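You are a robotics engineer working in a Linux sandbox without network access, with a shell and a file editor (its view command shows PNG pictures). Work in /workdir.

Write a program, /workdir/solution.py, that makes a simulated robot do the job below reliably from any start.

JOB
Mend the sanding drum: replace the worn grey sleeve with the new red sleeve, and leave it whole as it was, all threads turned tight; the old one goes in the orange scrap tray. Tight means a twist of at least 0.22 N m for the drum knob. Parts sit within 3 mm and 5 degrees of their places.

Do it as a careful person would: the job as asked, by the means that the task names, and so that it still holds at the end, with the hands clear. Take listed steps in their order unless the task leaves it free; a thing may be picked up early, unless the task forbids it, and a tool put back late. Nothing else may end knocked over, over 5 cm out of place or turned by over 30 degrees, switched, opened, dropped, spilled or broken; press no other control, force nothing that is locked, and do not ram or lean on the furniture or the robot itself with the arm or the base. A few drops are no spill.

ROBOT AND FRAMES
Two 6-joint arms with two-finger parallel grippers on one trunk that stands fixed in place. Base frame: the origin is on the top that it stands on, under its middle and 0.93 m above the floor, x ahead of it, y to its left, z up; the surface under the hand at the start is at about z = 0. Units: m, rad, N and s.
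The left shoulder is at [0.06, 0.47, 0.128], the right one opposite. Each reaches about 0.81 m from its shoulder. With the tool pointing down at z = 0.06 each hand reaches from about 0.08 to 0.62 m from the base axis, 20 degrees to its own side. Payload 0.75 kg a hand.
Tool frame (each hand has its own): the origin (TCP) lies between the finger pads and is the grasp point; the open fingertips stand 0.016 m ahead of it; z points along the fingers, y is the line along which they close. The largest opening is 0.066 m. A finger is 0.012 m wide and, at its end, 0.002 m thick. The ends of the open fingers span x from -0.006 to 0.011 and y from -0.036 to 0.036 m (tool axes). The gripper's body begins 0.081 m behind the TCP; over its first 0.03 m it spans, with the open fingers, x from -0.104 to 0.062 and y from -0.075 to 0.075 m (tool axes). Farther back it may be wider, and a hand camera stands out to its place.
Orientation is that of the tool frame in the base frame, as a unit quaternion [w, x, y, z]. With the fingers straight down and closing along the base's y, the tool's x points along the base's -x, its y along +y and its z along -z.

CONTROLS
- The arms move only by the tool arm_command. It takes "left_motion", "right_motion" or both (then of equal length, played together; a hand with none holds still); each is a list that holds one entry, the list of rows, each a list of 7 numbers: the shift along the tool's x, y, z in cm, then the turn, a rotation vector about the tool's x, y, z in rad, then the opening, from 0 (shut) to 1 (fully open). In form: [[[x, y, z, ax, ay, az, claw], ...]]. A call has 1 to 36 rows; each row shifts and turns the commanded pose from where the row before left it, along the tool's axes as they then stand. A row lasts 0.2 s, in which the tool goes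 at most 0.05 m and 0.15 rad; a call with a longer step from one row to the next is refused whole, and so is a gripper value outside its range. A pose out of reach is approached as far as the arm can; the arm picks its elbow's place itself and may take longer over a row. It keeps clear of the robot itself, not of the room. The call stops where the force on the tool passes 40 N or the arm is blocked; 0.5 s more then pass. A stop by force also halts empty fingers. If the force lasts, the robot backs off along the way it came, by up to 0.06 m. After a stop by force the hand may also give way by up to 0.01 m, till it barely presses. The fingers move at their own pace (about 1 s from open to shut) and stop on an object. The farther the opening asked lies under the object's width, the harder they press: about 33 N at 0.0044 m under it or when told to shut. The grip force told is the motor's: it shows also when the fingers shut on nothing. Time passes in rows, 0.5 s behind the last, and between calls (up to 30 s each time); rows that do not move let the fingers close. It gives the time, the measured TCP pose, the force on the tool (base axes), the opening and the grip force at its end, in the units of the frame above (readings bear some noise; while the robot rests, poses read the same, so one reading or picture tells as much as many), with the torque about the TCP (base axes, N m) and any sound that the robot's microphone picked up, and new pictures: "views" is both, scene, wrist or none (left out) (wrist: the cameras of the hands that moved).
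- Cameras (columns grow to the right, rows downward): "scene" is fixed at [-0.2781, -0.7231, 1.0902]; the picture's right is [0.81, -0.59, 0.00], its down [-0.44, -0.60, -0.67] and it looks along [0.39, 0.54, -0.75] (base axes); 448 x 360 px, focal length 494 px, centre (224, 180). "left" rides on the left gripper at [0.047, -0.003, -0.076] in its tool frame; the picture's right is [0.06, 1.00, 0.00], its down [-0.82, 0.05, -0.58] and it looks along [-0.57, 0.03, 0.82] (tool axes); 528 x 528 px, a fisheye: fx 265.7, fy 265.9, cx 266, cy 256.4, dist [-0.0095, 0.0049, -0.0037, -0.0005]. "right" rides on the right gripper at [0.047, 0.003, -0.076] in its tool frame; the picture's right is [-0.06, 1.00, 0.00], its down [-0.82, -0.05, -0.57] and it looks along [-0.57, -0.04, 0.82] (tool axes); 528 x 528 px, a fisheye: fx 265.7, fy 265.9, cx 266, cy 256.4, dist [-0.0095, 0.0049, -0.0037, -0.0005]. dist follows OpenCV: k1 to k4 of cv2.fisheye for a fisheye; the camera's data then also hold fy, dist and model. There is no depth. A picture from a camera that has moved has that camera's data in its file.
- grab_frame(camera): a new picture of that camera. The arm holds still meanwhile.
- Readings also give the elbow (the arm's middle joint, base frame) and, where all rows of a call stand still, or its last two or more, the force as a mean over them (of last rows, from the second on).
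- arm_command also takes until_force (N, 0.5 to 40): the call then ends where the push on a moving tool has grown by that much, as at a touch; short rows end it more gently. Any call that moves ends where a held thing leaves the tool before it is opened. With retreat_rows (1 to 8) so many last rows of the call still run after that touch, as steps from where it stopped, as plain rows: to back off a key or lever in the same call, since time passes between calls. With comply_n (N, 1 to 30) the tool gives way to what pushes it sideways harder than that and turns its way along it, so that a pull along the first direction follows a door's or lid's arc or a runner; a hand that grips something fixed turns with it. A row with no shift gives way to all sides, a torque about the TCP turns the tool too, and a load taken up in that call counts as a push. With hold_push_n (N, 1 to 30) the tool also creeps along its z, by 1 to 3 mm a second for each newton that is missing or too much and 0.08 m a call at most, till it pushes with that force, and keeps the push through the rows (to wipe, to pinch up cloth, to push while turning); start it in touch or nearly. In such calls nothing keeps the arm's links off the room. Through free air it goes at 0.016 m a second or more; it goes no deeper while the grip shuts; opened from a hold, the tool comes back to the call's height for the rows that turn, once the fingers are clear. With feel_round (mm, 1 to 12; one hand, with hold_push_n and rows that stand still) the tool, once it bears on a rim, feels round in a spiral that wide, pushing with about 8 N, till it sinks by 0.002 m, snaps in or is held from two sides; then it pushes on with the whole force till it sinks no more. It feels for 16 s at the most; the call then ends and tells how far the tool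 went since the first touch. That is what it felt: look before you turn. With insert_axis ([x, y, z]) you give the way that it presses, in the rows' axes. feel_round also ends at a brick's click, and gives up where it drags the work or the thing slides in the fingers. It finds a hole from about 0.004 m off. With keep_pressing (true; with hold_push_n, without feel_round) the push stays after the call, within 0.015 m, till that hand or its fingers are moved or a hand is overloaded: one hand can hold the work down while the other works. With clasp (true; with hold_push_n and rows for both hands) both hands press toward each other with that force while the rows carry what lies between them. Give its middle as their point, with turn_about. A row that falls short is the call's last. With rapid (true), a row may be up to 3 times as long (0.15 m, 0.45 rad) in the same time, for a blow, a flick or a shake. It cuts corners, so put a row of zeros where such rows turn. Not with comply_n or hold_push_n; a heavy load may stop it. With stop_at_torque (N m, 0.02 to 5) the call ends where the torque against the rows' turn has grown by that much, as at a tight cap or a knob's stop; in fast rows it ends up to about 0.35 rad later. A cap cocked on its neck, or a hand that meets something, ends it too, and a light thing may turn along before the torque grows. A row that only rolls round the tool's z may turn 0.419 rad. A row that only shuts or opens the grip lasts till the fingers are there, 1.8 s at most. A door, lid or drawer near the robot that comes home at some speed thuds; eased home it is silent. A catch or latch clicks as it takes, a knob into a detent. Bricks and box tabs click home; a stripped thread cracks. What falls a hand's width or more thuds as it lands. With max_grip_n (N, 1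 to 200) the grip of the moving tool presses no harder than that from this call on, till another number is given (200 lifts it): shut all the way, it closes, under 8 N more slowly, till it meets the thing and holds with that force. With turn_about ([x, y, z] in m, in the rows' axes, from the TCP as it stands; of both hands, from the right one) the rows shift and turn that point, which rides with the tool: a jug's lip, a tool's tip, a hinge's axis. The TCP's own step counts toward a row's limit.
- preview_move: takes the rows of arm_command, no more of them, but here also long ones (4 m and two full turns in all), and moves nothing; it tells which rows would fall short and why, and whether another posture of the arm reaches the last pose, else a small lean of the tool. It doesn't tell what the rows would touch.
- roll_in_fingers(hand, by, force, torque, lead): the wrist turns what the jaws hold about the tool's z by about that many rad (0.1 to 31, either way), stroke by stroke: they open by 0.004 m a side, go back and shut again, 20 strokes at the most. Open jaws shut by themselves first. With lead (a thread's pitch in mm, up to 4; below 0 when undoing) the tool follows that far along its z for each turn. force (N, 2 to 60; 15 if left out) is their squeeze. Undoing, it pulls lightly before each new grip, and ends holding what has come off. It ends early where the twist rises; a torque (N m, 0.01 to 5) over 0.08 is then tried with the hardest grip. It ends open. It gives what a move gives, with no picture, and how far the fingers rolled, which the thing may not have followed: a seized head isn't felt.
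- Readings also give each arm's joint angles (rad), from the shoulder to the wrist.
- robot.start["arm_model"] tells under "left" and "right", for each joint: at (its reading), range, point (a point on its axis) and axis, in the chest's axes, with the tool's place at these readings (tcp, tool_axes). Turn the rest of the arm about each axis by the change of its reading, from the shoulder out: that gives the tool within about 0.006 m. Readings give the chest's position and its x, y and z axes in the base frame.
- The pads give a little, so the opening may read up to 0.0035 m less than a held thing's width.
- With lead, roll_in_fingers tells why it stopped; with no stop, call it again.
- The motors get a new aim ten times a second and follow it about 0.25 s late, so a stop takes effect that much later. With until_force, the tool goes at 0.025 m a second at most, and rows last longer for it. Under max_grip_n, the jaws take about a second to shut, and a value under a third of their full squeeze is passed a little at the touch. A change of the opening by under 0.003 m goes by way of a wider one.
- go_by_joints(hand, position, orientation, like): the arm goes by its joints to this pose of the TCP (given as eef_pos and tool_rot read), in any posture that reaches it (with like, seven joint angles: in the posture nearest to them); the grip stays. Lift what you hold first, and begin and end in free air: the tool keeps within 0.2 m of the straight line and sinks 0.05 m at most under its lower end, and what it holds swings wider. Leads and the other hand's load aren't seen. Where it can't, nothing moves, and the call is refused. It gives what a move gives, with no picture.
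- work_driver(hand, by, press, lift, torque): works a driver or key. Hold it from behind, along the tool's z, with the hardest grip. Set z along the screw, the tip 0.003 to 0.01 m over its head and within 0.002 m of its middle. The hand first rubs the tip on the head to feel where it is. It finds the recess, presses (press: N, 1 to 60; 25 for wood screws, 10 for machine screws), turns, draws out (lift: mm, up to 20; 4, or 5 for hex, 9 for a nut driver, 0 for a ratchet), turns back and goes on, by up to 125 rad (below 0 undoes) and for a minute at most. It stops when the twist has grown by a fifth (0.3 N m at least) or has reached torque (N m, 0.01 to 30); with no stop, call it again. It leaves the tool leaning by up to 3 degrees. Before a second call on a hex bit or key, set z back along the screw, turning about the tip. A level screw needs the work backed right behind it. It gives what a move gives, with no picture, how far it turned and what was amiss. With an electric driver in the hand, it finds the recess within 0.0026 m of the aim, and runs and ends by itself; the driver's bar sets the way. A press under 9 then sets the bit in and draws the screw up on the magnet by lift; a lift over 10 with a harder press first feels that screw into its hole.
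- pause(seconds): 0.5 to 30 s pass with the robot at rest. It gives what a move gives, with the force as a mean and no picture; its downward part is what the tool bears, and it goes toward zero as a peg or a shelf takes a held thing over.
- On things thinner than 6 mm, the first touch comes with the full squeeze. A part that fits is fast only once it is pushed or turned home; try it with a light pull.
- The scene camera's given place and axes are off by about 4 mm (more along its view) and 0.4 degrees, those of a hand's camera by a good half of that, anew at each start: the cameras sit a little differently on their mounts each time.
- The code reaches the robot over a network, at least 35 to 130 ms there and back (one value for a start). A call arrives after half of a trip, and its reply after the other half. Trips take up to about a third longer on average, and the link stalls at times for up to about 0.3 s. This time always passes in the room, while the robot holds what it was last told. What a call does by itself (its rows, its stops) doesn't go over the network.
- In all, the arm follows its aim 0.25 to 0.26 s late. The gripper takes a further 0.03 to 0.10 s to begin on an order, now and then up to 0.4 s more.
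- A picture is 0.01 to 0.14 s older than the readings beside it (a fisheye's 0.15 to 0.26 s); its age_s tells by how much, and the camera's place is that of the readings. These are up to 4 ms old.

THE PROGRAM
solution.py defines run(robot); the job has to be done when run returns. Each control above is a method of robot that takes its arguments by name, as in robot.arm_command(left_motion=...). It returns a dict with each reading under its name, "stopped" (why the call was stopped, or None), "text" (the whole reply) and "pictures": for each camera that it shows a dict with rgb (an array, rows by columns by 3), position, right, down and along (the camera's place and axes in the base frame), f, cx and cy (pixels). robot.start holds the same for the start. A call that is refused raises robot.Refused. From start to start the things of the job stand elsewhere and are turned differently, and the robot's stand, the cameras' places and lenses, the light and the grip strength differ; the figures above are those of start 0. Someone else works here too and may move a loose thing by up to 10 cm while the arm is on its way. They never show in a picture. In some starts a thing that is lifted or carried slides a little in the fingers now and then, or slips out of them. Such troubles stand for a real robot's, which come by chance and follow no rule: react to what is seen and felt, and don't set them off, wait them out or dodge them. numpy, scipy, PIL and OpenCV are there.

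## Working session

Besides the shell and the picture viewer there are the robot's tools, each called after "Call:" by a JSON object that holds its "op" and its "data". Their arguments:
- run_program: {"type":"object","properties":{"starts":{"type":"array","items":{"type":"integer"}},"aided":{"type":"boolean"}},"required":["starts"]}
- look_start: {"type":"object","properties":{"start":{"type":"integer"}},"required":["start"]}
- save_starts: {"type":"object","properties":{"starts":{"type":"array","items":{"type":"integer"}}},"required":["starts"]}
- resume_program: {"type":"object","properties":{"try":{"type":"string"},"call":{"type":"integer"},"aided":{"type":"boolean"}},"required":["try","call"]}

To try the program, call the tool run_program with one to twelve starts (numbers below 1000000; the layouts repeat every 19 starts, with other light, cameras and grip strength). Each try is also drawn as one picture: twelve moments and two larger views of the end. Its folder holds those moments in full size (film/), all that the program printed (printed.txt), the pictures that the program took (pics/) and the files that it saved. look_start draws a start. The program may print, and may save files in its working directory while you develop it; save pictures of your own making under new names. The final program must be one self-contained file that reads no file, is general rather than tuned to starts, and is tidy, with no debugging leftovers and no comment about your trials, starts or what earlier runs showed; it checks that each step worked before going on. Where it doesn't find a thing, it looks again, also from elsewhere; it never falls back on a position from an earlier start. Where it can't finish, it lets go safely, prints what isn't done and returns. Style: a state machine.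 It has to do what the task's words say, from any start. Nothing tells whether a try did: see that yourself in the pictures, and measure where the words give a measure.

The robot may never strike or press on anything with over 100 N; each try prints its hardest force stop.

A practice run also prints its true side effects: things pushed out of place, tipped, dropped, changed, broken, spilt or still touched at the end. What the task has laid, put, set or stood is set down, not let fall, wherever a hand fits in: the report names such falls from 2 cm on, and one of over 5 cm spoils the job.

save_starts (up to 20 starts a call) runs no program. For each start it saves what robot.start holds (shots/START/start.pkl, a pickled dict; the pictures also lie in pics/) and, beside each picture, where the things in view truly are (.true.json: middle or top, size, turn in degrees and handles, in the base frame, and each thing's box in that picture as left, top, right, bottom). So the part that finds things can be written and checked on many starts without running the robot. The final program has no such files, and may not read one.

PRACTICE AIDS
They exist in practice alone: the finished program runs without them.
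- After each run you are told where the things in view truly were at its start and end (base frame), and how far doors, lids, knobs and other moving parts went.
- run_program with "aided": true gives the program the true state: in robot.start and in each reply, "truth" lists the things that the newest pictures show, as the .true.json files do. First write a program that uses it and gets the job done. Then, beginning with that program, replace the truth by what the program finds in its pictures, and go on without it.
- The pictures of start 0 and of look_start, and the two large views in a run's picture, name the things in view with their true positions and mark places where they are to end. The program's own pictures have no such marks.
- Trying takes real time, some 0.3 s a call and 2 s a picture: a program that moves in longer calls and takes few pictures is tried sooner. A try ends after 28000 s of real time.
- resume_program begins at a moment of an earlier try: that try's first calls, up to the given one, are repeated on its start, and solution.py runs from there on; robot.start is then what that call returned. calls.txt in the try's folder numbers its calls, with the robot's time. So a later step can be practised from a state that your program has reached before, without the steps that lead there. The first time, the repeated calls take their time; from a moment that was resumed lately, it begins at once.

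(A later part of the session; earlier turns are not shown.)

```bash
cd /workdir; cat src/0_head.py src/1_view.py src/2_shape.py
```

```text
"""Mend the sanding drum: take it apart, scrap the worn sleeve, fit the new one and tighten the knob.

The hand cameras are located against the edge of the kit board, and every part is found by fitting
its outline. A state machine (class Job) works through the steps and checks each before the next.
Units are m, rad, N; a pose is a point p and a rotation matrix R.
"""
from collections import namedtuple
from itertools import chain

import cv2
import numpy as np
from scipy.spatial.transform import Rotation

UP = np.array([0.0, 0.0, 1.0])
MAT_Z = 0.011                          # top of the kit board
BOARD_HALF = np.array([0.31, 0.155])


# ---------------------------------------------------------------- geometry

def rot(vector):
    return cv2.Rodrigues(np.asarray(vector, float))[0]


def rotvec(R):
    return Rotation.from_matrix(R).as_rotvec()


def orthonormal(M):
    u, _, v = np.linalg.svd(np.asarray(M, float))
    return u @ v


def unit(v):
    return v / (np.linalg.norm(v, axis=-1, keepdims=True) + 1e-12)


def wrap(angle, period=2 * np.pi):
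    return (angle + period / 2) % period - period / 2


def at_height(p, z):
    return np.array([p[0], p[1], z])


def apart(a, b):
    """Distance over the ground."""
    return np.linalg.norm((np.asarray(a)[..., :2] - np.asarray(b)[..., :2]), axis=-1)


def down(yaw, lean=0.0):
    """Tool pointing down, its camera facing along yaw, the fingertips leaning that way by lean."""
    return rot(UP * yaw) @ np.diag([-1.0, 1.0, -1.0]) @ rot([0, -lean, 0])


def yaw_of(R):
    return np.arctan2(-R[0, 1], R[1, 1])


def tilt_of(R):
    return np.arccos(np.clip(R[2, 2], -1, 1))


def grid(*axes):
    return np.stack(np.meshgrid(*axes, indexing='ij'), -1).reshape(-1, len(axes))


def span(half, step):
    n = int(round(half / step))
    return np.arange(-n, n + 1) * step


def robust_step(residual, error, sigma, scale):
    """One Gauss-Newton step on six pose parameters; error is their distance from the prior."""
    r = residual(np.zeros(6))
    J = np.stack([(residual(d) - r) / 1e-5 for d in np.eye(6) * 1e-5], 1)
    w = 1 / (1 + (r / scale) ** 2) ** 2 / max(scale / 3, 0.5) ** 2
    prior = np.diag(1 / np.square(sigma))
    return -np.linalg.solve(J.T @ (J * w[:, None]) + prior, J.T @ (w * r) + prior @ error), r


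def peak(profiles, offsets, score):
    """Sub-sample place of the best-scoring peak in each row of profiles."""
    k = score[:, 1:-1].argmax(1) + 1
    i = np.arange(len(k))
    a, b, c = profiles[i, k - 1], profiles[i, k], profiles[i, k + 1]
    shift = np.clip((a - c) / np.minimum(a - 2 * b + c, -1e-6) / 2, -1, 1)
    return offsets[k] + shift * (offsets[1] - offsets[0]), score[i, k]


# ---------------------------------------------------------------- pictures

# Colours relative to the mat: log(R/G), log(B/G), log brightness, and the spread of each.
COLOURS = {
    'blue': ((-0.12, 0.16, -0.1), (0.09, 0.06, 0.6)),
    'red': ((0.63, -0.11, -0.75), (0.14, 0.1, 0.7)),
    'yellow': ((0.24, -0.72, -0.25), (0.1, 0.19, 0.7)),
    'grey': ((0.19, -0.07, -0.5), (0.1, 0.07, 0.6)),
    'tan': ((0.25, -0.36, -0.2), (0.11, 0.11, 0.7)),
    'warm tan': ((0.37, -0.34, -0.15), (0.14, 0.14, 0.8)),
    'orange': ((0.66, -0.62, -0.1), (0.18, 0.24, 0.5)),
    'shaded orange': ((0.78, -0.72, -0.5), (0.18, 0.28, 0.7)),
    'black': ((0.08, 0.04, -1.0), (0.10, 0.08, 0.45)),
    'steel': ((0.09, 0.05, 0.05), (0.06, 0.05, 0.5)),
    'brass': ((0.28, -0.80, -0.4), (0.16, 0.35, 0.6)),
}

# Straight edges of a finger's outline (mm, tool frame, from its pad): ends and outward direction.
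FINGER_EDGES = (((7.0, 0, 17.1), (-0.2, 0, 17.2), (0, -1, 0), 5),
                ((-3.1, 0.4, 13.4), (-17.4, 4.4, -25.3), (-1, -1, 0), 14),
                ((8.7, 4.3, 13.5), (13.3, 13.5, -8.8), (1, 0, 1), 12))
FINGER_OUTLINE = ((-27, 7, -50), (-19.1, 4.9, -30), (-1.7, 0, 17.2), (8, 0, 17.1), (8.2, 3.3, 16),
                  (14.6, 16, -15), (21, 32, -46), (21, 70, -60), (-30, 70, -90))


def finger_points(points, opening, side):
    return (np.array(points) / 1000 + [0, opening / 2, 0]) * [1, side, 1]


class View:
    """A picture of a hand camera and the pose (t, R) from which it was taken."""

    def __init__(self, picture):
        self.lens = picture
        self.rgb = picture['rgb'].astype(np.float32)
        self.t = np.array(picture['position'], float)
        self.R = orthonormal(np.array([picture['right'], picture['down'], picture['along']]).T)
        self.log = np.log(cv2.GaussianBlur(self.rgb, (0, 0), 0.6) + 12)
        self.clear = np.zeros(self.rgb.shape[:2], np.float32)
        cv2.circle(self.clear, (int(picture['cx']), int(picture['cy'])), 275, 1, -1)
        self.clear[:3] = self.clear[425:] = self.clear[:, :3] = self.clear[:, -3:] = 0
        self.mat = np.median(self.rgb[20:200, 100:430].reshape(-1, 3), 0)
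        self.cache = {}

    def project(self, X, t=None, R=None):
        C = (X - (self.t if t is None else t)) @ (self.R if R is None else R)
        lens = self.lens
        r = np.hypot(C[..., 0], C[..., 1]) + 1e-12
        angle = np.arctan2(r, C[..., 2])
        gain = angle * np.polyval([*lens['dist'][::-1], 1], angle * angle) / r
        return np.stack([lens['cx'] + lens['f'] * gain * C[..., 0],
                         lens['cy'] + lens['fy'] * gain * C[..., 1]], -1)

    @staticmethod
    def sample(image, uv):
        flat = uv.reshape(-1, 2).astype(np.float32)
        padded = np.resize(flat, (len(flat) // 1024 + 1, 1024, 2))
        values = cv2.remap(image, padded, None, cv2.INTER_LINEAR)
        return values.reshape(-1, *image.shape[2:])[:len(flat)].reshape(uv.shape[:-1] + image.shape[2:])

    def shows(self, X):
        return self.sample(self.clear, self.project(X)) > 0.99

    def normals(self, P, tangents, outward=None):
        """Picture points of the edge points P, and the edge's normals there."""
        uv = self.project(P)
        along = self.project(P + tangents * 1e-4) - uv
        n = unit(along[..., ::-1] * [1, -1])
        if outward is not None:
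            n *= np.sign(((self.project(P + outward * 1e-4) - uv) * n).sum(-1, keepdims=True))
        return uv, n

    def profiles(self, image, uv, n, offsets):
        return self.sample(image, uv[:, None] + offsets[None, :, None] * n[:, None])

    def hide_fingers(self, p, R, opening):
        for side in (1, -1):
            corners = finger_points(FINGER_OUTLINE, opening, side) @ R.T + p
            outline = np.concatenate([np.linspace(a, b, 8) for a, b in zip(corners, np.roll(corners, -1, 0))])
            polygon = [self.project(outline).round().astype(np.int32)]
            cv2.fillPoly(self.clear, polygon, 0)
            cv2.polylines(self.clear, polygon, True, 0, 5)

    def colour(self, name):
        """How much each pixel looks like this colour, from 0 to 1."""
        if name.startswith('not '):
            return self.cache.setdefault(name, (self.colour(name[4:]) < 0.1).astype(np.float32))
        if 'tone' not in self.cache:
            r, g, b = cv2.split(np.log((cv2.GaussianBlur(self.rgb, (0, 0), 0.8) + 4) / (self.mat + 4)))
            self.cache['tone'] = r - g, b - g, (r + g + b) / 3
        if name not in self.cache:
            off = sum(((tone - mean) / spread) ** 2 for tone, mean, spread in zip(self.cache['tone'], *COLOURS[name]))
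            glare = 0.6 * (self.rgb.min(2) > 235) * (name in ('steel', 'brass'))
            self.cache[name] = np.maximum(np.exp(-0.5 * off), glare).astype(np.float32)
        return self.cache[name]

    def edge_score(self, uv, n):
        """How clearly an edge with normal n passes through uv, from 0 to 1."""
        if 'edges' not in self.cache:
            gx, gy = (cv2.Sobel(self.log, cv2.CV_32F, *d) / 8 for d in ((1, 0), (0, 1)))
            S = np.stack([(gx * gx).sum(2), (gx * gy).sum(2), (gy * gy).sum(2)], -1)
            strength = cv2.dilate(S[..., 0] + S[..., 2], np.ones((3, 3)))
            self.cache['edges'] = S / (strength + 0.02 ** 2)[..., None] * self.clear[..., None]
        S = self.sample(self.cache['edges'], uv)
        return S[..., 0] * n[..., 0] ** 2 + 2 * S[..., 1] * n[..., 0] * n[..., 1] + S[..., 2] * n[..., 1] ** 2

    def nearest_edges(self, uv, n, reach):
        """For each point, the offset along n to the most likely edge, and whether there is one."""
        offsets = span(reach + 1, 0.5)
        L = self.profiles(self.rgb, uv, n, span(reach + 2, 0.5))
        slope = np.linalg.norm(L[:, 4:] - L[:, :-4], axis=2) / np.sqrt(L.mean((1, 2)) + 10)[:, None]
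        crest = (slope >= np.roll(slope, 1, 1)) & (slope >= np.roll(slope, -1, 1)) & (slope > 0.5)
        offset, score = peak(slope, offsets, crest * np.sqrt(slope) / (1 + (offsets / reach) ** 2))
        return offset, score > 0

    def fit_mount(self, p, R, opening):
        """The camera's pose in the tool frame, from the outline of the fingers."""
        t0, R0 = self.t, self.R = R.T @ (self.t - p), R.T @ self.R
        P, T, N = (np.concatenate(x) for x in zip(*[
            (finger_points(np.linspace(a, b, count), opening, side),
             np.tile(unit(np.subtract(b, a)) * [1, side, 1], (count, 1)),
             np.tile(np.multiply(outward, [1, side, 1]), (count, 1)))
            for side in (1, -1) for a, b, outward, count in FINGER_EDGES]))
        for reach, scale in ((20, 5), (10, 2), (5, 1), (3, 0.5)):
            uv, n = self.normals(P, T, N)
            L = self.profiles(self.rgb, uv, n, span(reach + 2, 0.5)).mean(2)
            rise = (L[:, 5:-3] - L[:, 3:-5]) * (L[:, :-8] < 80)
            offset, score = peak(rise, span(reach, 0.5), rise)
            good = score > 8
            r = self.fit_camera(P[good], (uv + offset[:, None] * n)[good], n[good],
                                t0, R0, (0.002, 0.003), scale)
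        return self.t, self.R, np.sum(np.abs(r) < 1) / len(P)

    def fit_camera(self, P, seen, n, t0, R0, sigma, scale):
        """Move the camera so that the points P fall on the edges seen; returns what is left, in pixels."""
        for _ in range(4):
            d, r = robust_step(
                lambda d: ((self.project(P, self.t + d[:3], rot(d[3:]) @ self.R) - seen) * n).sum(1),
                np.r_[self.t - t0, rotvec(self.R @ R0.T)], np.repeat(sigma, 3), scale)
            self.t, self.R = self.t + d[:3], rot(d[3:]) @ self.R
        return r


class Board:
    """The kit board, whose cream border is the reference for the cameras."""

    def __init__(self, x, y, yaw):
        self.p, self.R, self.yaw = np.array([x, y, MAT_Z]), rot(UP * yaw), yaw
        self.edge, self.tangents, self.outward = self.outline(0.004, 0.005)

    def outline(self, inset, step):
        half = BOARD_HALF - inset
        rows = []
        for k in (0, 1):
            along, across = self.R[:, k], self.R[:, 1 - k]
            rows += [(self.p + along * u + side * across * half[1 - k], along, side * across)
                     for side in (1, -1) for u in span(half[k] - 0.008, step)]
        return [np.array(x) for x in zip(*rows)]

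    def margin(self, X):
        """How far inside the board's edge these points lie."""
        return (BOARD_HALF - np.abs((X[..., :2] - self.p[:2]) @ self.R[:2, :2])).min(-1)

    def spots(self, step, inset):
        local = grid(span(BOARD_HALF[0] - inset, step), span(BOARD_HALF[1] - inset, step), [0.0])
        return local @ self.R.T + self.p

    def find_border(self, view, reach):
        """Where the green of the mat gives way to the border, near each expected edge point."""
        uv, n = view.normals(self.edge, self.tangents, self.outward)
        rgb = view.profiles(view.rgb, uv, n, span(reach + 9, 0.5))
        light, red = rgb.sum(2) + 1, rgb[..., 0]
        warmth = (red - rgb[..., 1]) / light

        def at(A, k):
            return A[:, 18 + k:A.shape[1] - 18 + k]

        rise = (at(red, 1) - at(red, -1)) / (at(red, -6) + 10)
        inside = (at(warmth, -5) + at(warmth, -9) + at(warmth, -14)) / 3
        outside = (at(warmth, 8) + at(warmth, 12) + at(warmth, 17)) / 3
        likely = ((outside - inside > 0.018) & (inside < 0.012) & (inside > -0.11) & (outside < 0.12)
                  & (at(light, -14) > 120) & (at(light, 17) > 150) & (at(light, 3) > at(light, -8) * 1.05)
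                  & (np.abs(at(light, -14) / at(light, -6) - 1) < 0.2)
                  & (rise >= np.roll(rise, 1, 1)) & (rise >= np.roll(rise, -1, 1)))
        offset, score = peak(rise, span(reach, 0.5), rise * likely)
        good = score > 0.04
        return self.edge[good], (uv + offset[:, None] * n)[good], n[good]

    def locate(self, view, doubt):
        """Correct the view's pose, whose turn is in doubt by so much; returns how many edge points agree."""
        t0, R0 = view.t, view.R
        for reach, scale in ((40, 12), (20, 5), (10, 3), (5, 1.5), (3, 0.8)):
            if reach <= 1300 * doubt:
                r = view.fit_camera(*self.find_border(view, reach), t0, R0, (0.001 + doubt / 8, doubt), scale)
        inside = self.spots(0.01, 0.015)
        tones = view.sample(view.rgb, view.project(inside))[view.shows(inside)]
        if len(tones) > 30:
            greenness = np.log((tones[:, 1] + 4) ** 2 / (tones[:, 0] + 4) / (tones[:, 2] + 4))
            view.mat = np.median(tones[np.abs(greenness - np.percentile(greenness, 65)) < 0.06], 0)
        return int(np.sum(np.abs(r) < 1.2))

    @staticmethod
    def search(view):
        """Likely places of the board: rectangles that are greener inside than outside."""
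        cell = 0.01
        xs, ys = np.arange(-0.3, 0.9, cell), np.arange(-0.7, 0.7, cell)
        ground = grid(xs, ys, [MAT_Z])
        smooth = np.log(cv2.GaussianBlur(view.rgb, (0, 0), 2) + 4)
        green = view.sample(smooth[..., 1] - smooth[..., 0], view.project(ground))
        green = np.where(view.shows(ground), green, np.nan).reshape(len(xs), len(ys))
        centres = grid(np.arange(0.12, 0.5, cell), span(0.28, cell))
        ranked = []
        for yaw in np.radians(np.arange(-180, 0, 3)):
            edge, _, outward = Board(0, 0, yaw).outline(0, 0.04)
            inner, outer = (green[tuple(np.round(
                (centres[:, None] + (edge + outward * d)[:, :2] - [xs[0], ys[0]]) / cell).astype(int).T)]
                for d in (-0.018, 0.018))
            score = np.nansum(np.clip(inner - outer, -0.1, 0.14) - 0.04, 0)
            ranked.append((score.max(), *centres[score.argmax()], yaw))
        return [Board(*row[1:]) for row in sorted(ranked, reverse=True)[:3]]


# ---------------------------------------------------------------- parts

def loop(radius, z, count=48):
    """Points and tangents of a level ring; radius may be a function of the angle."""
    a = np.arange(count) * 2 * np.pi / count + np.array([[0], [1e-3]])
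    r = radius(a) if callable(radius) else radius
    P = np.stack([r * np.cos(a), r * np.sin(a), np.full(a.shape, z)], -1)
    return P[0], unit(P[1] - P[0])


class Shape:
    """A thing that is round about its z axis, the origin in the middle of its underside (given in mm).

    rings:  (radius, z, side) of its edges; side is 1 or -1 where only the near or far half shows
    solids: (inner radius, outer radius, z from, z to, has a smooth side) of its bulk
    paint:  (radius, z, colour) of rings on its surface, the telling colour first
    period: the turn after which its outline repeats, if that is not a circle
    """

    def __init__(self, rings=(), solids=(), paint=(), period=0.0):
        self.rings, self.solids, self.paint, self.period = list(rings), list(solids), list(paint), period
        self.height = max(s[3] for s in self.solids) / 1000
        self.middle = UP * self.height / 2
        self.dots = np.array([loop(r, z, 24)[0] / 1000 for r, z, _ in self.paint]).reshape(-1, 3)
        self.tints = np.repeat([name for _, _, name in self.paint], 24)

    def carrying(self, other, z):
        z *= 1000
        return Shape(self.rings + [(r, h + z, side) for r, h, side in other.rings],
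                     self.solids + [(a, b, lo + z, hi + z, side) for a, b, lo, hi, side in other.solids],
                     [ring for ring in self.paint if ring[2] != 'black']
                     + [(r, h + z, name) for r, h, name in other.paint if name != 'tan'])

    def hides(self, X, eye):
        """Whether the part stands between the eye and the points X (all in its own frame)."""
        X = X * 1000
        d = eye * 1000 - X
        d[:, 2] += 1e-9
        nearest = -(X[:, :2] * d[:, :2]).sum(1) / ((d[:, :2] ** 2).sum(1) + 1e-12)
        hidden = np.zeros(len(X), bool)
        for inner, outer, lo, hi, _ in self.solids:
            a, b = np.sort([(lo + 0.3 - X[:, 2]) / d[:, 2], (hi - 0.3 - X[:, 2]) / d[:, 2]], 0).clip(0, 1)
            r = [np.linalg.norm(X[:, :2] + s[:, None] * d[:, :2], axis=1) for s in (a, b, nearest.clip(a, b))]
            hidden |= (b > a) & (r[2] < outer - 0.4) & (np.maximum(r[0], r[1]) > inner + 0.4)
        return hidden

    def slivers(self, eye):
        """Which dots of paint lie on a sleeve's wall that is seen too steeply to show its colour."""
        sight = eye - self.dots
        breadth = (unit(self.dots * [1, 1, 0]) * sight).sum(1) / (sight * sight).sum(1)
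        return np.isin(self.tints, SLEEVES) & (breadth < 0.7)

    def edges(self, eye):
        """Points and tangents of the edges and outlines that face the eye."""
        parts = []
        for r, z, side in self.rings:
            P, T = loop(r, z, 72 if callable(r) else int(np.clip(2.5 * r, 24, 72)))
            keep = side * (np.cross(T, UP) * (eye * 1000 - P)).sum(1) >= 0
            parts.append((P[keep], T[keep]))
        bearing, distance = np.arctan2(eye[1], eye[0]), np.hypot(*eye[:2]) * 1000
        for _, r, lo, hi, side in self.solids:
            if side and distance > 1.3 * r:
                z = np.linspace(lo, hi, int((hi - lo) / 5) + 2)[1:-1, None]
                for a in bearing + np.array([1, -1]) * np.arccos(r / distance):
                    parts.append((z * UP + [r * np.cos(a), r * np.sin(a), 0], np.tile(UP, (len(z), 1))))
        P, T = (np.concatenate(x) for x in zip(*parts))
        return P / 1000, T


def star(a):
    return 19.0 - 2.3 * np.cos(6 * a)


def oblong(length, width):
    return lambda a: ((np.cos(a) / length) ** 16 + (np.sin(a) / width) ** 16) ** (-1 / 16)


def sleeve(colour):
    return Shape(rings=[(25.7, 38, 0), (23.8, 38, 0), (25.7, 0, 1), (23.8, 0, -1)],
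                 solids=[(23.8, 25.7, 0, 38, True)],
                 paint=[(25.7, 12, colour), (25.7, 26, colour), (23.8, 12, 'tan'), (23.8, 28, 'tan')])


SLEEVES = ('grey', 'red', 'yellow')
SHAPES = {
    'stand': Shape(rings=[(62, 0, 1), (61.8, 14.5, 0), (25.4, 35, 1)],
                   solids=[(0, 62, 0, 14.5, False), (0, 25.4, 32, 147, False)],
                   paint=[(57, 15, 'blue'), (44, 15, 'blue'), (33, 15, 'blue')]),
    'tray': Shape(rings=[(oblong(60, 50), 27, 0), (oblong(58, 48), 2, 1)],
                  solids=[(0, 46, 0, 4, False)],
                  paint=[(oblong(57, 47), 27, 'orange'), (oblong(54, 44), 2, 'orange'),
                         (oblong(64, 54), 27, 'not orange'), (oblong(63, 53), 0, 'not orange')], period=np.pi),
    **{colour: sleeve(colour) for colour in SLEEVES},
    'washer': Shape(rings=[(25.6, 2.4, -1), (25.5, 0, 1), (12.5, 12.2, 0), (4.4, 12, 0), (4.4, 0, -1)],
                    solids=[(4.4, 25.5, 0, 2.4, False), (4.4, 12.5, 2.4, 12, False)],
                    paint=[(21, 2.4, 'steel'), (17, 2.4, 'steel'), (9, 12, 'steel')]),
    'knob': Shape(rings=[(star, 21, -1), (star, 13, 1), (5.9, 23, 0), (4.2, 23, 0)],
                  solids=[(4, 11, 0, 12, False), (4, 16.7, 12, 23, False)],
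                  paint=[(13, 23, 'black'), (9, 23, 'black'), (5, 23, 'brass')], period=np.pi / 3),
}
SCRAP = Shape(SHAPES['grey'].rings, SHAPES['grey'].solids,           # a sleeve in the tray takes on its hue
              paint=[(24.7, 38, 'warm tan'), (23.8, 31, 'warm tan'), (33, 0, 'shaded orange')])
BARE_STAND = Shape(rings=[(62, 0, 1), (61.8, 14.5, 0), (25.4, 35, 0), (21.2, 112, -1), (3.8, 135, 0)],
                   solids=[(0, 62, 0, 14.5, False), (0, 25.4, 32, 35, False), (0, 22.3, 35, 111, True),
                           (0, 4, 111, 135, True)],
                   paint=[(55, 15, 'blue'), (44, 15, 'blue'), (22.3, 55, 'black'), (22.3, 95, 'black'),
                          (14, 112, 'black')])
KNOB_ROOM = Shape(solids=[(0, 11, 0, 12, False), (0, 21.5, 12, 31, False)])
SEATS = (0.036, 0.074, 0.112, 0.124)    # heights of the parts on the stand, from the lowest up
CORE_TOP, STUD_TOP = 0.112, 0.135
TRAY_FLOOR = 0.004


def entry_of(name):
    """The height on the stand at which a part begins to slide on."""
    return CORE_TOP if name in SLEEVES else STUD_TOP


def drum(stack):
    """The stand with these parts on it. The knob, whose height and turn vary, only hides."""
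    shape = BARE_STAND
    for name, seat in zip(stack, SEATS):
        shape = shape.carrying(KNOB_ROOM if name == 'knob' else SHAPES[name], seat)
    return shape


class Sighting:
    """A shape at a pose (p, R), compared with one view. Other sightings may hide a part of it."""

    def __init__(self, view, shape, p, R=np.eye(3), behind=()):
        self.view, self.shape, self.behind = view, shape, behind
        self.p, self.R = np.array(p, float), R
        self.agree = 0.0                # share of the visible edges that the fit explains

    @property
    def middle(self):
        return self.p + self.R @ self.shape.middle

    def on_axis(self, z):
        return self.p + self.R[:, 2] * z

    def eye(self):
        return (self.view.t - self.p) @ self.R

    def visible(self, local):
        X = local @ self.R.T + self.p
        seen = self.view.shows(X) & ~self.shape.hides(local, self.eye())
        for other in self.behind:
            seen &= ~other.shape.hides((X - other.p) @ other.R, other.eye())
        return seen

    def edges(self):
        P, T = self.shape.edges(self.eye())
        seen = self.visible(P)
        return P[seen], T[seen]

    def exposed(self):
        """The share of its edges that neither other things nor the picture's border cut off."""
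        P, _ = self.shape.edges(self.eye())
        return self.visible(P).sum() / max(np.sum(~self.shape.hides(P, self.eye())), 1)

    def search(self, shifts, turns, sigma, axes=np.eye(3)):
        """The best fit that starts from here or from one of these shifts and turns about the middle."""
        ranked = []
        for turn in turns:
            R = rot(turn) @ self.R
            p = self.middle - R @ self.shape.middle
            turned = Sighting(self.view, self.shape, p, R, self.behind)
            P, T = turned.edges()
            if len(P) >= 20:
                P, T = (x[::len(P) // 100 + 1] @ R.T for x in (P, T))
                _, n = self.view.normals(P + p, T)
                score = self.view.edge_score(self.view.project(P + (p + shifts)[:, None]), n).mean(1)
                score += turned.match(shifts)
                for _ in range(3):
                    best = shifts[score.argmax()]
                    ranked.append((score.max(), p + best, R))
                    score[np.linalg.norm(shifts - best, axis=1) < 0.002] = 0
        ranked.sort(key=lambda row: -row[0])
        starts = [row[1:] for row in ranked[:3]] + [(self.p, self.R)]
        fits = [Sighting(self.view, self.shape, p, R, self.behind).refine(sigma, axes) for p, R in starts]
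        return max(fits, key=Sighting.score)

    def search_level(self, half, heights=(0.0,), turn=np.pi):
        """The best fit of a thing that rests about here: up to half away, at one of the heights, and turned."""
        step = 0.007 * np.linalg.norm(self.view.t - self.middle)
        turn = min(turn, self.shape.period / 2)
        return self.search(grid(span(half, step), span(half, step), heights), np.outer(span(turn, 0.12), UP),
                           [0.004, 0.004, 0.001, 0.004, 0.004, 0.1 if turn else 1e-4])

    def refine(self, sigma, axes=np.eye(3)):
        """Fit the pose to the edges; sigma tells how far it may go along and about the axes."""
        centre, R0 = self.middle, self.R
        x = np.zeros(6)

        def pose(x):
            R = rot(axes @ x[3:]) @ R0
            return centre + axes @ x[:3] - R @ self.shape.middle, R

        def residual(d):
            p, R = pose(x + d)
            return ((self.view.project(P[good] @ R.T + p) - seen[good]) * n[good]).sum(1)

        for reach, scale in ((4, 2), (3, 1), (2, 0.7)):
            P, T = self.edges()
            if len(P) < 20:
                return self
            uv, n = self.view.normals(P @ self.R.T + self.p, T @ self.R.T)
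            offset, good = self.view.nearest_edges(uv, n, reach)
            seen = uv + offset[:, None] * n
            for _ in range(3):
                d, r = robust_step(residual, x, sigma, scale)
                x = x + d
            self.p, self.R = pose(x)
        self.agree = np.sum(np.abs(r) < 1.0) / len(P)
        return self

    def paint(self, shifts):
        """Where its dots of paint that are in sight fall in the picture after each shift, and their colours."""
        seen = self.visible(self.shape.dots) & ~self.shape.slivers(self.eye())
        uv = self.view.project(self.shape.dots[seen] @ self.R.T + (self.p + shifts)[:, None])
        return uv, self.shape.tints[seen]

    def colours(self, shifts=np.zeros((1, 3))):
        """For each colour of the shape that is in sight, how well the picture matches it after each shift."""
        uv, names = self.paint(shifts)
        return {name: self.view.sample(self.view.colour(name), uv[:, names == name]).mean(1)
                for name in dict.fromkeys(names) if np.sum(names == name) > 3}

    def looks(self, *colours):
        """Which of these colours the picture shows most where the telling colour should be."""
        uv, names = self.paint(np.zeros((1, 3)))
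        uv = uv[0, names == self.shape.tints[0]]
        return max(colours, key=lambda colour: self.view.sample(self.view.colour(colour), uv).sum())

    def match(self, shifts=np.zeros((1, 3))):
        """How well its colours match as a whole after each shift, from 0 to 1."""
        found = list(self.colours(shifts).values())
        return np.exp(np.log(np.add(found, 0.01)).mean(0)) if found else np.zeros(len(shifts))

    def telling(self):
        """Whether the colour that tells it from the other things is in sight."""
        return self.shape.tints[0] in self.colours()

    def score(self):
        return self.agree + self.match()[0]

    def sure(self, least=0.92):
        telling = self.colours().get(self.shape.tints[0], [1.0])[0]
        return self.agree > least / 2 and self.score() > least and self.match()[0] > 0.15 and telling > 0.2


def find(view, shape, spots, behind=(), R=np.eye(3)):
    """Sightings of a shape near any of the spots, the best first: by colour, then by outline."""
    shifts = grid(span(0.018, 0.006), span(0.018, 0.006), [0.0])
    tiles = [Sighting(view, shape, p, R, behind) for p in spots[view.shows(spots)]]
    tiles = [tile for tile in tiles if tile.telling()]
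    if not tiles:
        return []
    places = np.concatenate([tile.p + shifts for tile in tiles])
    scores = np.concatenate([tile.match(shifts) for tile in tiles])
    fits = []
    while len(fits) < 5 and scores.max() > max([0.1] + [fit.match()[0] / 2 for fit in fits if fit.sure()]):
        best = places[scores.argmax()]
        scores[apart(places, best) < 0.03] = 0
        fits.append(Sighting(view, shape, best, R, behind).search_level(0.016))
    fits = [fit for fit in fits if fit.exposed() > 0.75 and fit.telling() and fit.sure(1.15)]
    return sorted(fits, key=lambda fit: -fit.score())
```

```bash
cd /workdir; cat src/3_arm.py src/4_plan.py; cat dev/hook.py; cat dev/drop.py; cat dev/brk.py
```

```text
# ---------------------------------------------------------------- arms

class Trouble(Exception):
    """A step did not go as it should."""


class Arm:
    """One arm and its camera. Its true pose is the pose read plus an offset that the pictures measure."""

    JOINTS = [0, 1, 3, 4, 5, 6]
    TRAIL = np.array([0.004, 0.021, 0.006, 0.004, 0.005, 0.004])   # of each joint behind its aim
    STRETCH = 0.599                     # longest way from shoulder to wrist that is used
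    ROLL_LIMIT = 2.95
    WIDEST = 0.066

    def __init__(self, robot, side):
        self.robot, self.side = robot, side
        self.sign = 1 if side == 'left' else -1
        model, chest = robot.start['arm_model'][side], np.array(robot.start['chest position'])
        at, axes, points = (np.array(model[key])[self.JOINTS] for key in ('at', 'axis', 'point'))
        self.tcp, self.tool = model['tcp'] + chest, orthonormal(np.transpose(model['tool_axes']))
        self.senses = np.r_[np.ones(5), -np.sign(axes[5] @ self.tool[:, 2])]     # both last joints count alike
        self.zero, self.axes, self.points = at * self.senses, unit(axes) * self.senses[:, None], points + chest
        self.shoulder, self.wrist = self.points[1], (self.points[4] - self.tcp) @ self.tool
        self.read(robot.start)
        self.aim, self.trail, self.claw = self.q, self.TRAIL, 1.0
        self.shift, self.twist = np.zeros(3), np.zeros(3)          # the offset, in the arm's upright plane
        self.mounts, self.located_at = [], None

    def read(self, reply):
        self.q = np.array(reply[self.side + '_joint angles'])[self.JOINTS] * self.senses
        self.read_p = np.array(reply[self.side + '_eef_pos'])
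        self.read_R = Rotation.from_quat(np.roll(reply[self.side + '_tool_rot'], -1)).as_matrix()
        self.opening = reply[self.side + '_opening']
        self.torque = abs(np.dot(reply[self.side + '_torque'], self.read_R[:, 2]))

    def bearing(self, p):
        return np.arctan2(p[..., 1] - self.shoulder[1], p[..., 0] - self.shoulder[0])

    def plane(self, p):
        return rot(UP * self.bearing(p))

    @property
    def p(self):
        return self.read_p + self.plane(self.read_p) @ self.shift

    @property
    def R(self):
        return rot(self.plane(self.read_p) @ self.twist) @ self.read_R

    # kinematics

    def forward(self, q):
        """The tool's pose and the Jacobian at these joint angles."""
        R, t, axes, points = np.eye(3), np.zeros(3), [], []
        for axis, point, angle in zip(self.axes, self.points, q - self.zero):
            axes.append(R @ axis)
            points.append(R @ point + t)
            turn = rot(axis * angle)
            t, R = t + R @ (point - turn @ point), R @ turn
        p, axes = R @ self.tcp + t, np.array(axes)
        return p, R @ self.tool, np.vstack([np.cross(axes, p - points).T, axes.T])

    def inverse(self, p, R, q):
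        for _ in range(40):
            now_p, now_R, J = self.forward(q)
            error = np.r_[p - now_p, rotvec(R @ now_R.T)]
            if np.abs(error).max() < 1e-5:
                return q
            step = np.linalg.solve(J.T @ J + 1e-6 * np.eye(6), J.T @ error)
            q = q + step * min(1, 0.3 / np.abs(step).max())
            q[2] = max(q[2], 0.1)
        raise Trouble('a pose is out of reach')

    def spare(self, p, R):
        """How much farther the arm could stretch at this pose (or at these points)."""
        plane = self.plane(p.reshape(-1, 3).mean(0))
        wrist = p - plane @ self.shift + rot(-plane @ self.twist) @ R @ self.wrist
        return self.STRETCH - np.linalg.norm(wrist - self.shoulder, axis=-1)

    def reaching(self, p, R, point=np.zeros(3)):
        """The pose that brings this point of the tool to p; where the arm is too short, the tool leans outward."""
        for lean in np.arange(0, 0.9, 0.005):
            leaning = rot(-self.plane(p)[:, 1] * lean) @ R
            if self.spare(p - leaning @ point, leaning) >= 0:
                break
        return p - leaning @ point, leaning

    def joints_for(self, p, R, q):
        """Joint angles near q for a true pose."""
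        (p, R), plane = self.reaching(p, R), self.plane(p)
        model_p, model_R, _ = self.forward(self.q)
        return self.inverse(p - plane @ self.shift + model_p - self.read_p,
                            rot(-plane @ self.twist) @ R @ self.read_R.T @ model_R, q)

    # motion

    def send(self, rows, **options):
        """Play rows of shifts and turns; returns why the arm stopped short, or None."""
        for first in range(0, len(rows), 36):
            motion = [[*map(float, row), self.claw] for row in rows[first:first + 36]]
            reply = self.robot.arm_command(**{self.side + '_motion': [motion]}, **options)
            self.read(reply)
            if reply['stopped']:
                self.aim = self.q
                return reply['stopped']
        return None

    def move(self, *poses, step=0.025, touching=False):
        """Go through these poses in straight lines; with touching, something may end the move early."""
        path, p0, R0 = [self.q], self.p, self.R
        for p, R in poses:
            M = R0.T @ R
            roll = np.arctan2(M[1, 0] - M[0, 1], M[0, 0] + M[1, 1])
            swing = rotvec(M @ rot(-UP * roll))
            last_joint = path[-1][5] - roll - self.bearing(p) + self.bearing(p0)
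            roll += last_joint - wrap(last_joint)
            n = int(max(np.linalg.norm(p - p0) / step, np.hypot(np.linalg.norm(swing), roll) / 0.12)) + 1
            for u in np.r_[np.arange(1, n), [n - 0.4, n - 0.12, n] if n > 2 else n] / n:
                path.append(self.joints_for(p0 + (p - p0) * u, R0 @ rot(swing * u) @ rot(UP * roll * u), path[-1]))
            p0, R0 = p, R
        self.follow(path[1:], touching)

    def follow(self, path, touching):
        """Lead each joint along the path by as much as its friction will hold it back."""
        start = reached = self.q
        before = lead = self.aim - self.q
        way, run, aims = np.zeros(6), np.zeros(6), [self.aim]
        for q in path:
            moves = np.abs(q - reached) > 0.0012
            new_way = np.where(moves, np.sign(q - reached), way)
            run = np.where(new_way == way, run, 0) + np.abs(q - reached) * moves
            way, reached = new_way, np.where(moves, q, reached)
            lead = np.where(moves, way * self.trail, lead)
            aims.append(reached + lead)
        poses, rows = [self.forward(q)[:2] for q in aims], []
        for (a, A), (b, B) in zip(poses, poses[1:]):
            turn = rotvec(A.T @ B)
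            n = int(max(np.linalg.norm(b - a) / 0.048, np.linalg.norm(turn) / 0.148)) + 1
            rows += [np.r_[(b - a) @ A @ rot(turn * k / n) * 100, turn] / n for k in range(n)]
        stopped = self.send(rows + [np.zeros(6)])
        if stopped and not touching:
            raise Trouble(f'the {self.side} arm stopped: {stopped}')
        lead = np.zeros(6) if stopped else aims[-1] - self.q
        if not touching:
            slid = (run > 0.006) & (np.abs(self.q - start) > 0.002)
            learnt = np.clip(self.trail + 0.25 * (way * lead - self.trail), 0.5 * self.TRAIL, 1.8 * self.TRAIL)
            self.trail = np.where(slid & (way * before < -0.6 * self.trail), learnt, self.trail)
            lead = np.where(slid, way * self.trail, np.clip(lead, -self.trail, self.trail))
        self.aim = self.q + lead

    def settle(self, p, R, within=0.0007, tries=5):
        """Correct the pose in small moves till the readings agree with it."""
        for _ in range(tries):
            turn = np.linalg.norm(rotvec(self.R @ R.T)) if self.spare(p, R) > 0 else 0
            if apart(self.p, p) < within and abs(self.p[2] - p[2]) < max(within, 0.0015) and turn < 0.015:
                return
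            self.move((p, R), step=0.01)

    def roll(self, angle, step=0.4, **options):
        """Turn about the fingers, clockwise seen from behind them; returns why it stopped short, or None."""
        n = int(abs(angle) / step) + 1
        self.aim = self.aim - [0, 0, 0, 0, 0, angle]
        return self.send([np.r_[np.zeros(5), angle / n]] * n + [np.zeros(6)], **options)

    def wait(self, rows=3):
        self.send([np.zeros(6)] * rows)

    def jaws(self, width):
        self.claw = min(width / self.WIDEST, 1.0)
        self.wait()
        if self.opening < width - 0.003:
            self.wait()
        self.aim = self.q + np.clip(self.aim - self.q, -self.trail, self.trail)

    # camera

    def snap(self):
        return self.robot.grab_frame(camera=self.side)['pictures'][self.side]

    def calibrate(self, picture):
        """Find how the camera sits on the hand; the fingers must be open and empty."""
        self.mounts.append(View(picture).fit_mount(self.read_p, self.read_R, self.opening))
        best = max(quality for _, _, quality in self.mounts)
        good = [(t, R) for t, R, quality in self.mounts if quality > best - 0.1]
        self.mount_t = np.median([t for t, _ in good], 0)
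        self.mount_R = orthonormal(np.median([R for _, R in good], 0))

    def view_from(self, picture, p, R, opening):
        view = View(picture)
        view.t, view.R = p + R @ self.mount_t, R @ self.mount_R
        view.hide_fingers(p, R, opening)
        return view

    def tool_in(self, view):
        R = view.R @ self.mount_R.T
        return view.t - R @ self.mount_t, R

    def adopt(self, view, read_p, read_R):
        """Take the offset from a located view and the readings that went with it."""
        (p, R), plane = self.tool_in(view), self.plane(read_p)
        self.shift, self.twist = (p - read_p) @ plane, rotvec(R @ read_R.T) @ plane
        self.located_at = read_p

    def look(self, board):
        """A new view, located against the board; the arm's offset is renewed from it."""
        picture = self.snap()
        view = self.view_from(picture, self.p, self.R, self.opening)
        guess = view.t, view.R
        doubt = 0.008 + 0.1 * np.linalg.norm(self.read_p - self.located_at)
        if board.locate(view, min(doubt, 0.04)) >= 25:
            self.adopt(view, self.read_p, self.read_R)
        else:
            view.t, view.R = guess
        return view


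# ---------------------------------------------------------------- where and how to take hold

PINCH = np.array([0.002, 0.0, 0.012])   # the point of the tool that goes onto a part's axis
TRAVEL_Z = 0.215                        # the hand clears the drum here, also with a sleeve in it

# For each part: height of the pinch point, its width in the fingers, and the opening to come and go with.
Hold = namedtuple('Hold', 'height width opening')
HOLDS = {**dict.fromkeys(SLEEVES, Hold(0.021, 0.0495, 0.066)),
         'washer': Hold(0.0095, 0.024, 0.042), 'knob': Hold(0.0135, 0.0345, 0.056)}

# One carrying of a part: the arm, its lean, its yaw at both ends, and where to ('stand', 'tray' or a point).
Leg = namedtuple('Leg', 'cost arm lean yaw_from yaw_to to')

HAND = np.concatenate([
    grid([-0.003, 0.008], [-0.036, 0.036], [0.017]),
    grid([-0.014, 0.015], [-0.049, 0.049], [-0.015]),
    grid([-0.026, 0.021], [-0.065, -0.035, 0.035, 0.065], [-0.046]),
    grid([0.03, 0.065], [-0.02, 0.02], [-0.06]),
    grid(np.linspace(-0.104, 0.062, 7), np.linspace(-0.075, 0.075, 6), [-0.081])])


def grasp_point(name, p, R):
    """Where the TCP must be, with the tool turned as R, to hold the part that stands at p."""
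    return p + UP * HOLDS[name].height - R @ (PINCH * [name != 'knob', 1, 1])


class Planner:
    """Chooses the arm, the hold and any stop on the way for carrying one part."""

    YAWS = np.radians(np.arange(-120, 121, 15))
    BLOCKS = {'stand': ((0.062, 0.015), (0.027, 0.15)), 'tray': ((0.072, 0.028),),
              'washer': ((0.026, 0.012),), 'knob': ((0.022, 0.023),),
              **dict.fromkeys(SLEEVES, ((0.026, 0.038),))}         # radius and height

    def __init__(self, arms, board, things, name):
        self.arms, self.board, self.name = arms, board, name
        self.things = {key: pose[0] for key, pose in things.items() if key != name}
        self.leans = (0.0, 0.15, 0.3, 0.45, 0.6) if name in SLEEVES else (0.0, 0.15, 0.3)
        spots = board.spots(0.02, 0.04)
        room = {'stand': 0.11, 'tray': 0.115}
        self.spots = spots[np.all([apart(spots, p) > room.get(key, 0.085) for key, p in self.things.items()], 0)]

    def clearance(self, tcps, R, within):
        """The hand's least distance from the other things, the robot's mast and what stands behind the board."""
        X = tcps[:, None] + HAND @ R.T
        beyond = (X - self.board.p) @ self.board.R[:, 1] * np.sign(self.board.R[0, 1]) - BOARD_HALF[1]
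        gaps = [apart(X, np.zeros(2)) - 0.045, 0.02 + 0.55 * X[..., 2] - beyond]
        gaps += [np.maximum(apart(X, p) - radius, X[..., 2] - p[2] - height)
                 for key, p in self.things.items() if key != within for radius, height in self.BLOCKS[key]]
        return np.min(gaps, (0, 2))

    def costs(self, points, within=None):
        """For each arm and lean: the cost of holding the part at each of the points, and the best yaw."""
        table = {}
        for lean in self.leans:
            rows = {arm: [] for arm in self.arms}
            for yaw in self.YAWS:
                R = down(yaw, lean)
                tcps = grasp_point(self.name, points, R)
                gap = self.clearance(tcps, R, within)
                common = 3 * lean + 0.4 * abs(yaw) + 40 * np.maximum(0.025 - gap, 0) + 100 * (gap < 0.003)
                for arm in self.arms:
                    if within == 'stand':
                        spare = arm.spare(at_height(tcps[0], 0.17)[None], R)
                        cost = common + 5 * lean + 100 * (lean > (0.3 if self.name in SLEEVES else 0))
                    else:
                        spare = arm.spare(tcps + UP * 0.03, R)
                        cost = common + 100 * (spare < 0.005)
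                    rows[arm].append(cost + 50 * np.maximum(0.025 - spare, 0)
                                     + 100 * (np.abs(wrap(yaw - arm.bearing(points))) > 2.4))
            for arm in self.arms:
                table[arm, lean] = np.min(rows[arm], 0), self.YAWS[np.argmin(rows[arm], 0)]
        return table

    def route(self, source, goal, direct=True, held=None):
        """The first leg of the best way; source and goal are each a point and the thing it lies within.

        Without direct, the part is to wait on the board first. held is the arm and lean that have it now.
        """
        start, end = (self.costs(p[None], within) for p, within in (source, goal))
        if held:
            start = {held: ([0.0], [0.0])}
        legs = [Leg(start[key][0][0] + end[key][0][0], *key, start[key][1][0], end[key][1][0], goal[1])
                for key in start if direct]
        if len(self.spots) and min([leg.cost for leg in legs] + [np.inf]) > 2:
            stop = self.costs(self.spots)
            onward = np.min([stop[key][0] + end[key][0] for key in end], 0) + 2 + apart(self.spots, goal[0])
            if not direct:
                onward = onward - 1.5 * np.minimum(np.abs(self.spots[:, 1]), 0.2)
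            for key in start:
                cost = start[key][0][0] + stop[key][0] + onward
                k = cost.argmin()
                legs.append(Leg(cost[k], *key, start[key][1][0], stop[key][1][k], self.spots[k]))
        best = min(legs, key=lambda leg: leg.cost, default=None)
        if best is None or best.cost > 90:
            raise Trouble(f'there is no way to carry the {self.name}')
        return best


# ---- dev hook
import pickle,time as _time,traceback,builtins
np.set_printoptions(linewidth=220,suppress=True,precision=4)
_f=open('log.txt','w');_L=dict(views=[]);_T={};_t0=_time.time();_now=[0]
_NM={'worn grey sleeve':'grey','new red sleeve':'red','yellow sleeve':'yellow','flange washer':'washer','drum knob':'knob','sanding drum stand':'stand','orange scrap tray':'tray','sanding drum kit board':'board'}
def note(*a): _f.write(' '.join(str(i) for i in a)+'\n');_f.flush()
def print(*a): note('##',*a);builtins.print(*[str(x)[:150] for x in a])
def mm(v): return (np.asarray(v)*1000).round(1).tolist()
def _wrap(cls,name,after,before=None):
    f=getattr(cls,name)
    def g(self,*a,**k):
        if before:before(self,*a,**k)
        r=f(self,*a,**k);after(self,r,*a,**k);return r
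    g.__name__=name;setattr(cls,name,g)
def _read(self,r,reply):
    _now[0]=reply['time'];self.F=reply[self.side+'_wrist_force']
    if reply.get('stopped'):note('   STOP',reply['stopped'][:130],self.F,round(self.torque,2))
    _truth(reply)
def _truth(reply):
    if reply.get('truth'):
        for t in reply['truth']:
            k=_NM.get(t['name'])
            if k:
                o=_T.get(k);_T[k]=t
                if o and (np.linalg.norm(np.subtract(o['centre'],t['centre']))>.012 or abs(o['tilt']-t['tilt'])>8) and not(_J[0] and _J[0].part==k and _J[0].grip):note('   TRUTH',k,o['centre'],o['tilt'],'->',t['centre'],t['tilt'])
    for w in('sound','heard','microphone'):
        for l in reply.get('text','').split('\n'):
            if w in l:note('   SOUND',l[:120])
_J=[None]
_wrap(Arm,'read',_read)
def _snap(self):
    r=self.robot.grab_frame(camera=self.side);_truth(r);return r['pictures'][self.side]
Arm.snap=_snap
def _loc(self,n,view,doubt): view.n=n
_wrap(Board,'locate',_loc)
def _look(self,V,board):
    J=_J[0];_L['views'].append(dict(h=self.side,pic=V.lens,R=V.R,t=V.t,p=self.p,Rt=self.R,open=self.opening,truth=list(_T.values()),things=dict(J.things),stack=J.stack,grip=J.grip,part=J.part,tag=J.tag,mat=V.mat));_L['b']=[*board.p[:2],board.yaw]
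    V.i=len(_L['views'])-1
    note(f'  [{V.i}] t{_now[0]:.0f}',self.side[0],'n',V.n,'p',mm(self.p),'ax',np.degrees(self.R[:2,2]).round(1),'yaw',round(np.degrees(yaw_of(self.R))),'off',mm(self.shift),np.degrees(self.twist).round(1),'o',self.opening,'F',self.F,'elb',self.q[2])
_wrap(Arm,'look',_look)
def _true(k):
    t=_T.get(k);b=_T.get('board');J=_J[0]
    if not t or not b:return None
    Q=rot(UP*wrap(J.board.yaw-np.radians(b['yaw']),np.pi));return Q@(np.array(t['centre'])-at_height(b['centre'],0))+at_height(J.board.p,0)
def _desc(k,f):
    if f is None:return f'{k} None'
    c=_true(k);e='' if c is None else f"err {mm(f.on_axis({'stand':.0675,'tray':.014}.get(k,f.shape.height/2))-c)} T{_T[k]['centre']} {_T[k]['yaw']} tilt {_T[k]['tilt']}"
    return f"{k} {f.agree:.2f} { {str(a):round(float(b[0]),2) for a,b in f.colours().items()} } x{f.exposed():.2f} {mm(f.p)} tilt {np.degrees(tilt_of(f.R)):.0f} {e}"
_wrap(Job,'track',lambda s,f,v,k,*a,**kw:note('      sight',_desc(k,f)))
_wrap(Job,'search',lambda s,f,v,k,*a,**kw:note('      SEARCH',_desc(k,f)))
_wrap(Job,'see_held',lambda s,f,v:note('      held',_desc(s.part,f),'in tool',mm(s.grip[0])))
_wrap(Job,'knob_on',lambda s,r,st:note('      on',_desc('knob',r[0]),'rise',r[1] and mm(r[1])))
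_wrap(Job,'held_over_stand',lambda s,r,**k:note('      offset',mm(r[1])))
_wrap(Job,'read_stack',lambda s,r,st:note('      stack',r))
_wrap(Planner,'route',lambda s,L,*a,**k:note('      leg',s.name,L.arm.side,f'c{L.cost:.1f} lean {L.lean}',np.degrees([L.yaw_from,L.yaw_to]).round(),L.to))
_wrap(Arm,'roll',lambda s,r,a,**k:note('      roll',round(a,2),'j6',s.q[5],'T',round(s.torque,2),'o',s.opening,'p',mm(s.p)))
_wrap(Arm,'jaws',lambda s,r,w:note('      jaws',w,s.opening,'p',mm(s.p)))
_wrap(Arm,'wait',lambda s,r,n=3:n>3 and note('      wait T',round(s.torque,2)))
def _state(name):
    f=getattr(Job,name)
    def g(self):
        self.tag=name;note(f'== {name} {self.part} t={_now[0]:.0f} real={_time.time()-_t0:.0f}');return f(self)
    g.__name__=name;setattr(Job,name,g)
for _n in 'find_board survey plan fetch lift deliver set_down fit unscrew screw tighten inspect finish recover give_up'.split()+[n for n in ('right_up',) if hasattr(Job,n)]:_state(_n)
def run(robot):
    J=Job(robot);_J[0]=J
    try:J.run()
    except Exception:note(traceback.format_exc());builtins.print(traceback.format_exc()[-600:])
    finally:
        _L['mounts']={a.side:(a.mount_t,a.mount_R) for a in J.arms};pickle.dump(_L,open('log.pkl','wb'))

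# ---- drop test
_send=Arm.send;_dropped=set();_rng=[None]
def send(self,rows,**o):
    J=_J[0]
    if _rng[0] is None:_rng[0]=np.random.default_rng(int(abs(J.robot.start['left_eef_pos'][0]*1e4)+abs(J.robot.start['right_eef_pos'][1]*1e6)))
    key=(J.part,J.leg and J.bound_for('stand')) if J else None
    if J and getattr(J,'tag','')=='deliver' and J.grip and self is J.arm and len(rows)>8 and key not in _dropped:
        _dropped.add(key)
        if _rng[0].random()<DROP:
            k=int(_rng[0].integers(1,len(rows)-2));a=max(0,k-3)
            if a:_send(self,rows[:a])
            m=[[*map(float,r),0. if i+a<k else 1.] for i,r in enumerate(rows[a:k+3])]
            self.read(self.robot.arm_command(**{self.side+'_motion':[m]}));self.aim=self.q
            _send(self,[np.zeros(6)]*8);note('## DROP',J.part,k,len(rows),mm(self.p));J.grip0=J.grip
            r=self.robot.grab_frame(camera='scene');g=J.grip;J.grip=None;_truth(r);J.grip=g
            t=_T[J.part];note('## LANDED',t['centre'],t['tilt'],'stand',_T['stand']['centre'])
            return 'the held thing left the tool'
    return _send(self,rows,**o)
Arm.send=send
DROP=1.0

# ---- breakaway test
def _brk(J,label):
    arm=J.arm;p,turned,rise=J.reach_knob(-1);J.bear_down(p,turned);T=[]
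    for k in range(14):
        arm.roll(-0.08,step=0.06);T.append(round(arm.torque,2))
    note('## BREAK',label,T);J.let_go()
_un=Job.unscrew
def unscrew(self):
    if not getattr(self,'tested',0):self.tested=1;_brk(self,'before')
    return _un(self)
Job.unscrew=unscrew
_fin=Job.finish
def finish(self):
    self.part='knob';self.use(self.leg.arm);self.strokes=0;_brk(self,'after');return _fin(self)
Job.finish=finish
```

```bash
cd /workdir; sed -n 296,336p src/5_job.py; cat dev/sum.sh; cat dev/f0.py; cat dev/ld.py; ls runs | tail -15; df -h /workdir | tail -1
```

```text
    def scrapped(self):
        return 'grey' in self.things and self.in_tray(self.things['grey'][0])

    def place_of(self, name):
        """A part's place, and the thing that it lies within."""
        if name in self.stack:
            return self.things['stand'][0] + UP * SEATS[self.stack.index(name)], 'stand'
        return self.things[name][0], None

    def plan(self):
        """Choose the next part and its way: down to the worn sleeve, that into the tray, then up again."""
        self.steps += 1
        if self.steps > 60:
            return self.give_up
        level = len(self.stack)
        in_order = self.stack == self.wanted[:level]
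        if not self.grip:
            if not in_order:
                self.part = self.stack[-1]
            elif not self.scrapped():
                self.part = 'grey'
            elif level < len(self.wanted):
                self.part = self.wanted[level]
            elif self.tight:
                return self.inspect
            else:
                self.part = 'knob'
        name = self.part
        if name == 'grey':
            goal = self.things['tray'][0], 'tray'
        else:
            goal = self.things['stand'][0] + UP * SEATS[self.wanted.index(name)], 'stand'
        direct = name == 'grey' or (in_order and self.scrapped() and self.wanted.index(name) in (level, level - 1))
        planner = Planner(self.arms, self.board, self.things, name)
        if self.grip:
            self.leg = planner.route(goal, goal, direct, (self.arm, self.leg.lean))
            return self.deliver
        self.leg = planner.route(self.place_of(name), goal, direct)
        self.use(self.leg.arm)
        self.strokes = 0
        if name == 'knob' and name in self.stack:
#!/bin/bash
# usage: sum.sh RUN
for d in /workdir/runs/$(printf %03d $1)_*; do echo "--- $(basename $d): $(grep -c '^== unscrew' $d/log.txt) un, $(grep -c '^== screw' $d/log.txt) sc, $(grep -c '^== tighten' $d/log.txt) ti, $(grep '^==' $d/log.txt | tail -1)"; grep -n -E "^##|TRUTH|STOP|SOUND|Error|File" $d/log.txt | grep -v -E "torque grew|## Done" | cut -c1-${2:-170} | head -${3:-25}; done
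from ld import *
CASES=[(0,'knob'),(1,'knob'),(2,'knob'),(5,'knob'),(13,'knob'),(4,'knob'),(18,'knob'),(16,'washer'),(9,'washer'),(7,'washer'),(7,'yellow'),(8,'yellow'),(3,'yellow')]
NM={'worn grey sleeve':'grey','new red sleeve':'red','yellow sleeve':'yellow','flange washer':'washer','drum knob':'knob','sanding drum stand':'stand','orange scrap tray':'tray','sanding drum kit board':'board'}
def true(L,v,k):
    T={NM[t['name']]:t for t in v['truth']};b=T['board'];t=T[k]
    Q=rot(UP*wrap(L['b'][2]-np.radians(b['yaw']),np.pi));return Q@(np.array(t['centre'])-at_height(b['centre'],0))+at_height(L['b'],0),t
def views_of(r,s,k):
    L=log(r,s);out=[]
    for i,v in enumerate(L['views']):
        if v['tag']!='survey' or i<3:continue
        c,t=true(L,v,k)
        if t['tilt']>5:out.append((i,c,t))
    return L,out
if __name__=='__main__':
    rows=[]
    for s,k in CASES:
        L,vs=views_of(21,s,k);ims=[]
        for i,c,t in vs[:10]:
            V,v=view(L,i)
            if not V.shows(c[None])[0] or len(ims)>=4:continue
            x,y=V.project(c).astype(int);w=40 if c[2]<.1 else 60
            im=cv2.getRectSubPix(V.rgb[...,::-1].astype(np.uint8),(2*w,2*w),(float(x),float(y)));im=cv2.resize(im,(200,200),interpolation=cv2.INTER_CUBIC)
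            cv2.putText(im,f"{s}:{i} {t['tilt']}",(2,12),0,.45,(0,255,255),1);ims.append(im)
        ims+= [np.zeros((200,200,3),np.uint8)]*(4-len(ims));rows+=ims
    print(t)
    cv2.imwrite('z.png',sheet(rows+[rows[0]*0]*4,8))
import sys,glob,pickle,time,json
from common import start,truth,dots
from plot import grid as sheet
def build(*names):
    return ''.join(open(f).read() for f in sorted(glob.glob('/workdir/src/[0-9]*.py')) if not names or f.split('/')[-1][0] in names)
exec(compile(build(),'sol','exec'))
np.set_printoptions(linewidth=200,suppress=True,precision=4)
def quat(q): return Rotation.from_quat(np.roll(q,-1)).as_matrix()
def log(n,s='*'): return pickle.load(open(sorted(glob.glob(f'/workdir/runs/{n:03d}_start{s}'))[0]+'/log.pkl','rb'))
def view(L,i):
    v=L['views'][i];V=View(v['pic']);V.t,V.R,V.mat=v['t'],v['R'],v['mat'];V.hide_fingers(v['p'],v['Rt'],v['open']);return V,v
024_start3021
024_start3022
024_start3023
025_start1003
025_start14
025_start2003
025_start26
025_start3005
025_start3007
025_start3008
025_start3009
025_start3013
025_start3016
025_start3018
025_start3023
/dev/vda        252G   11G   71G  14% /
```

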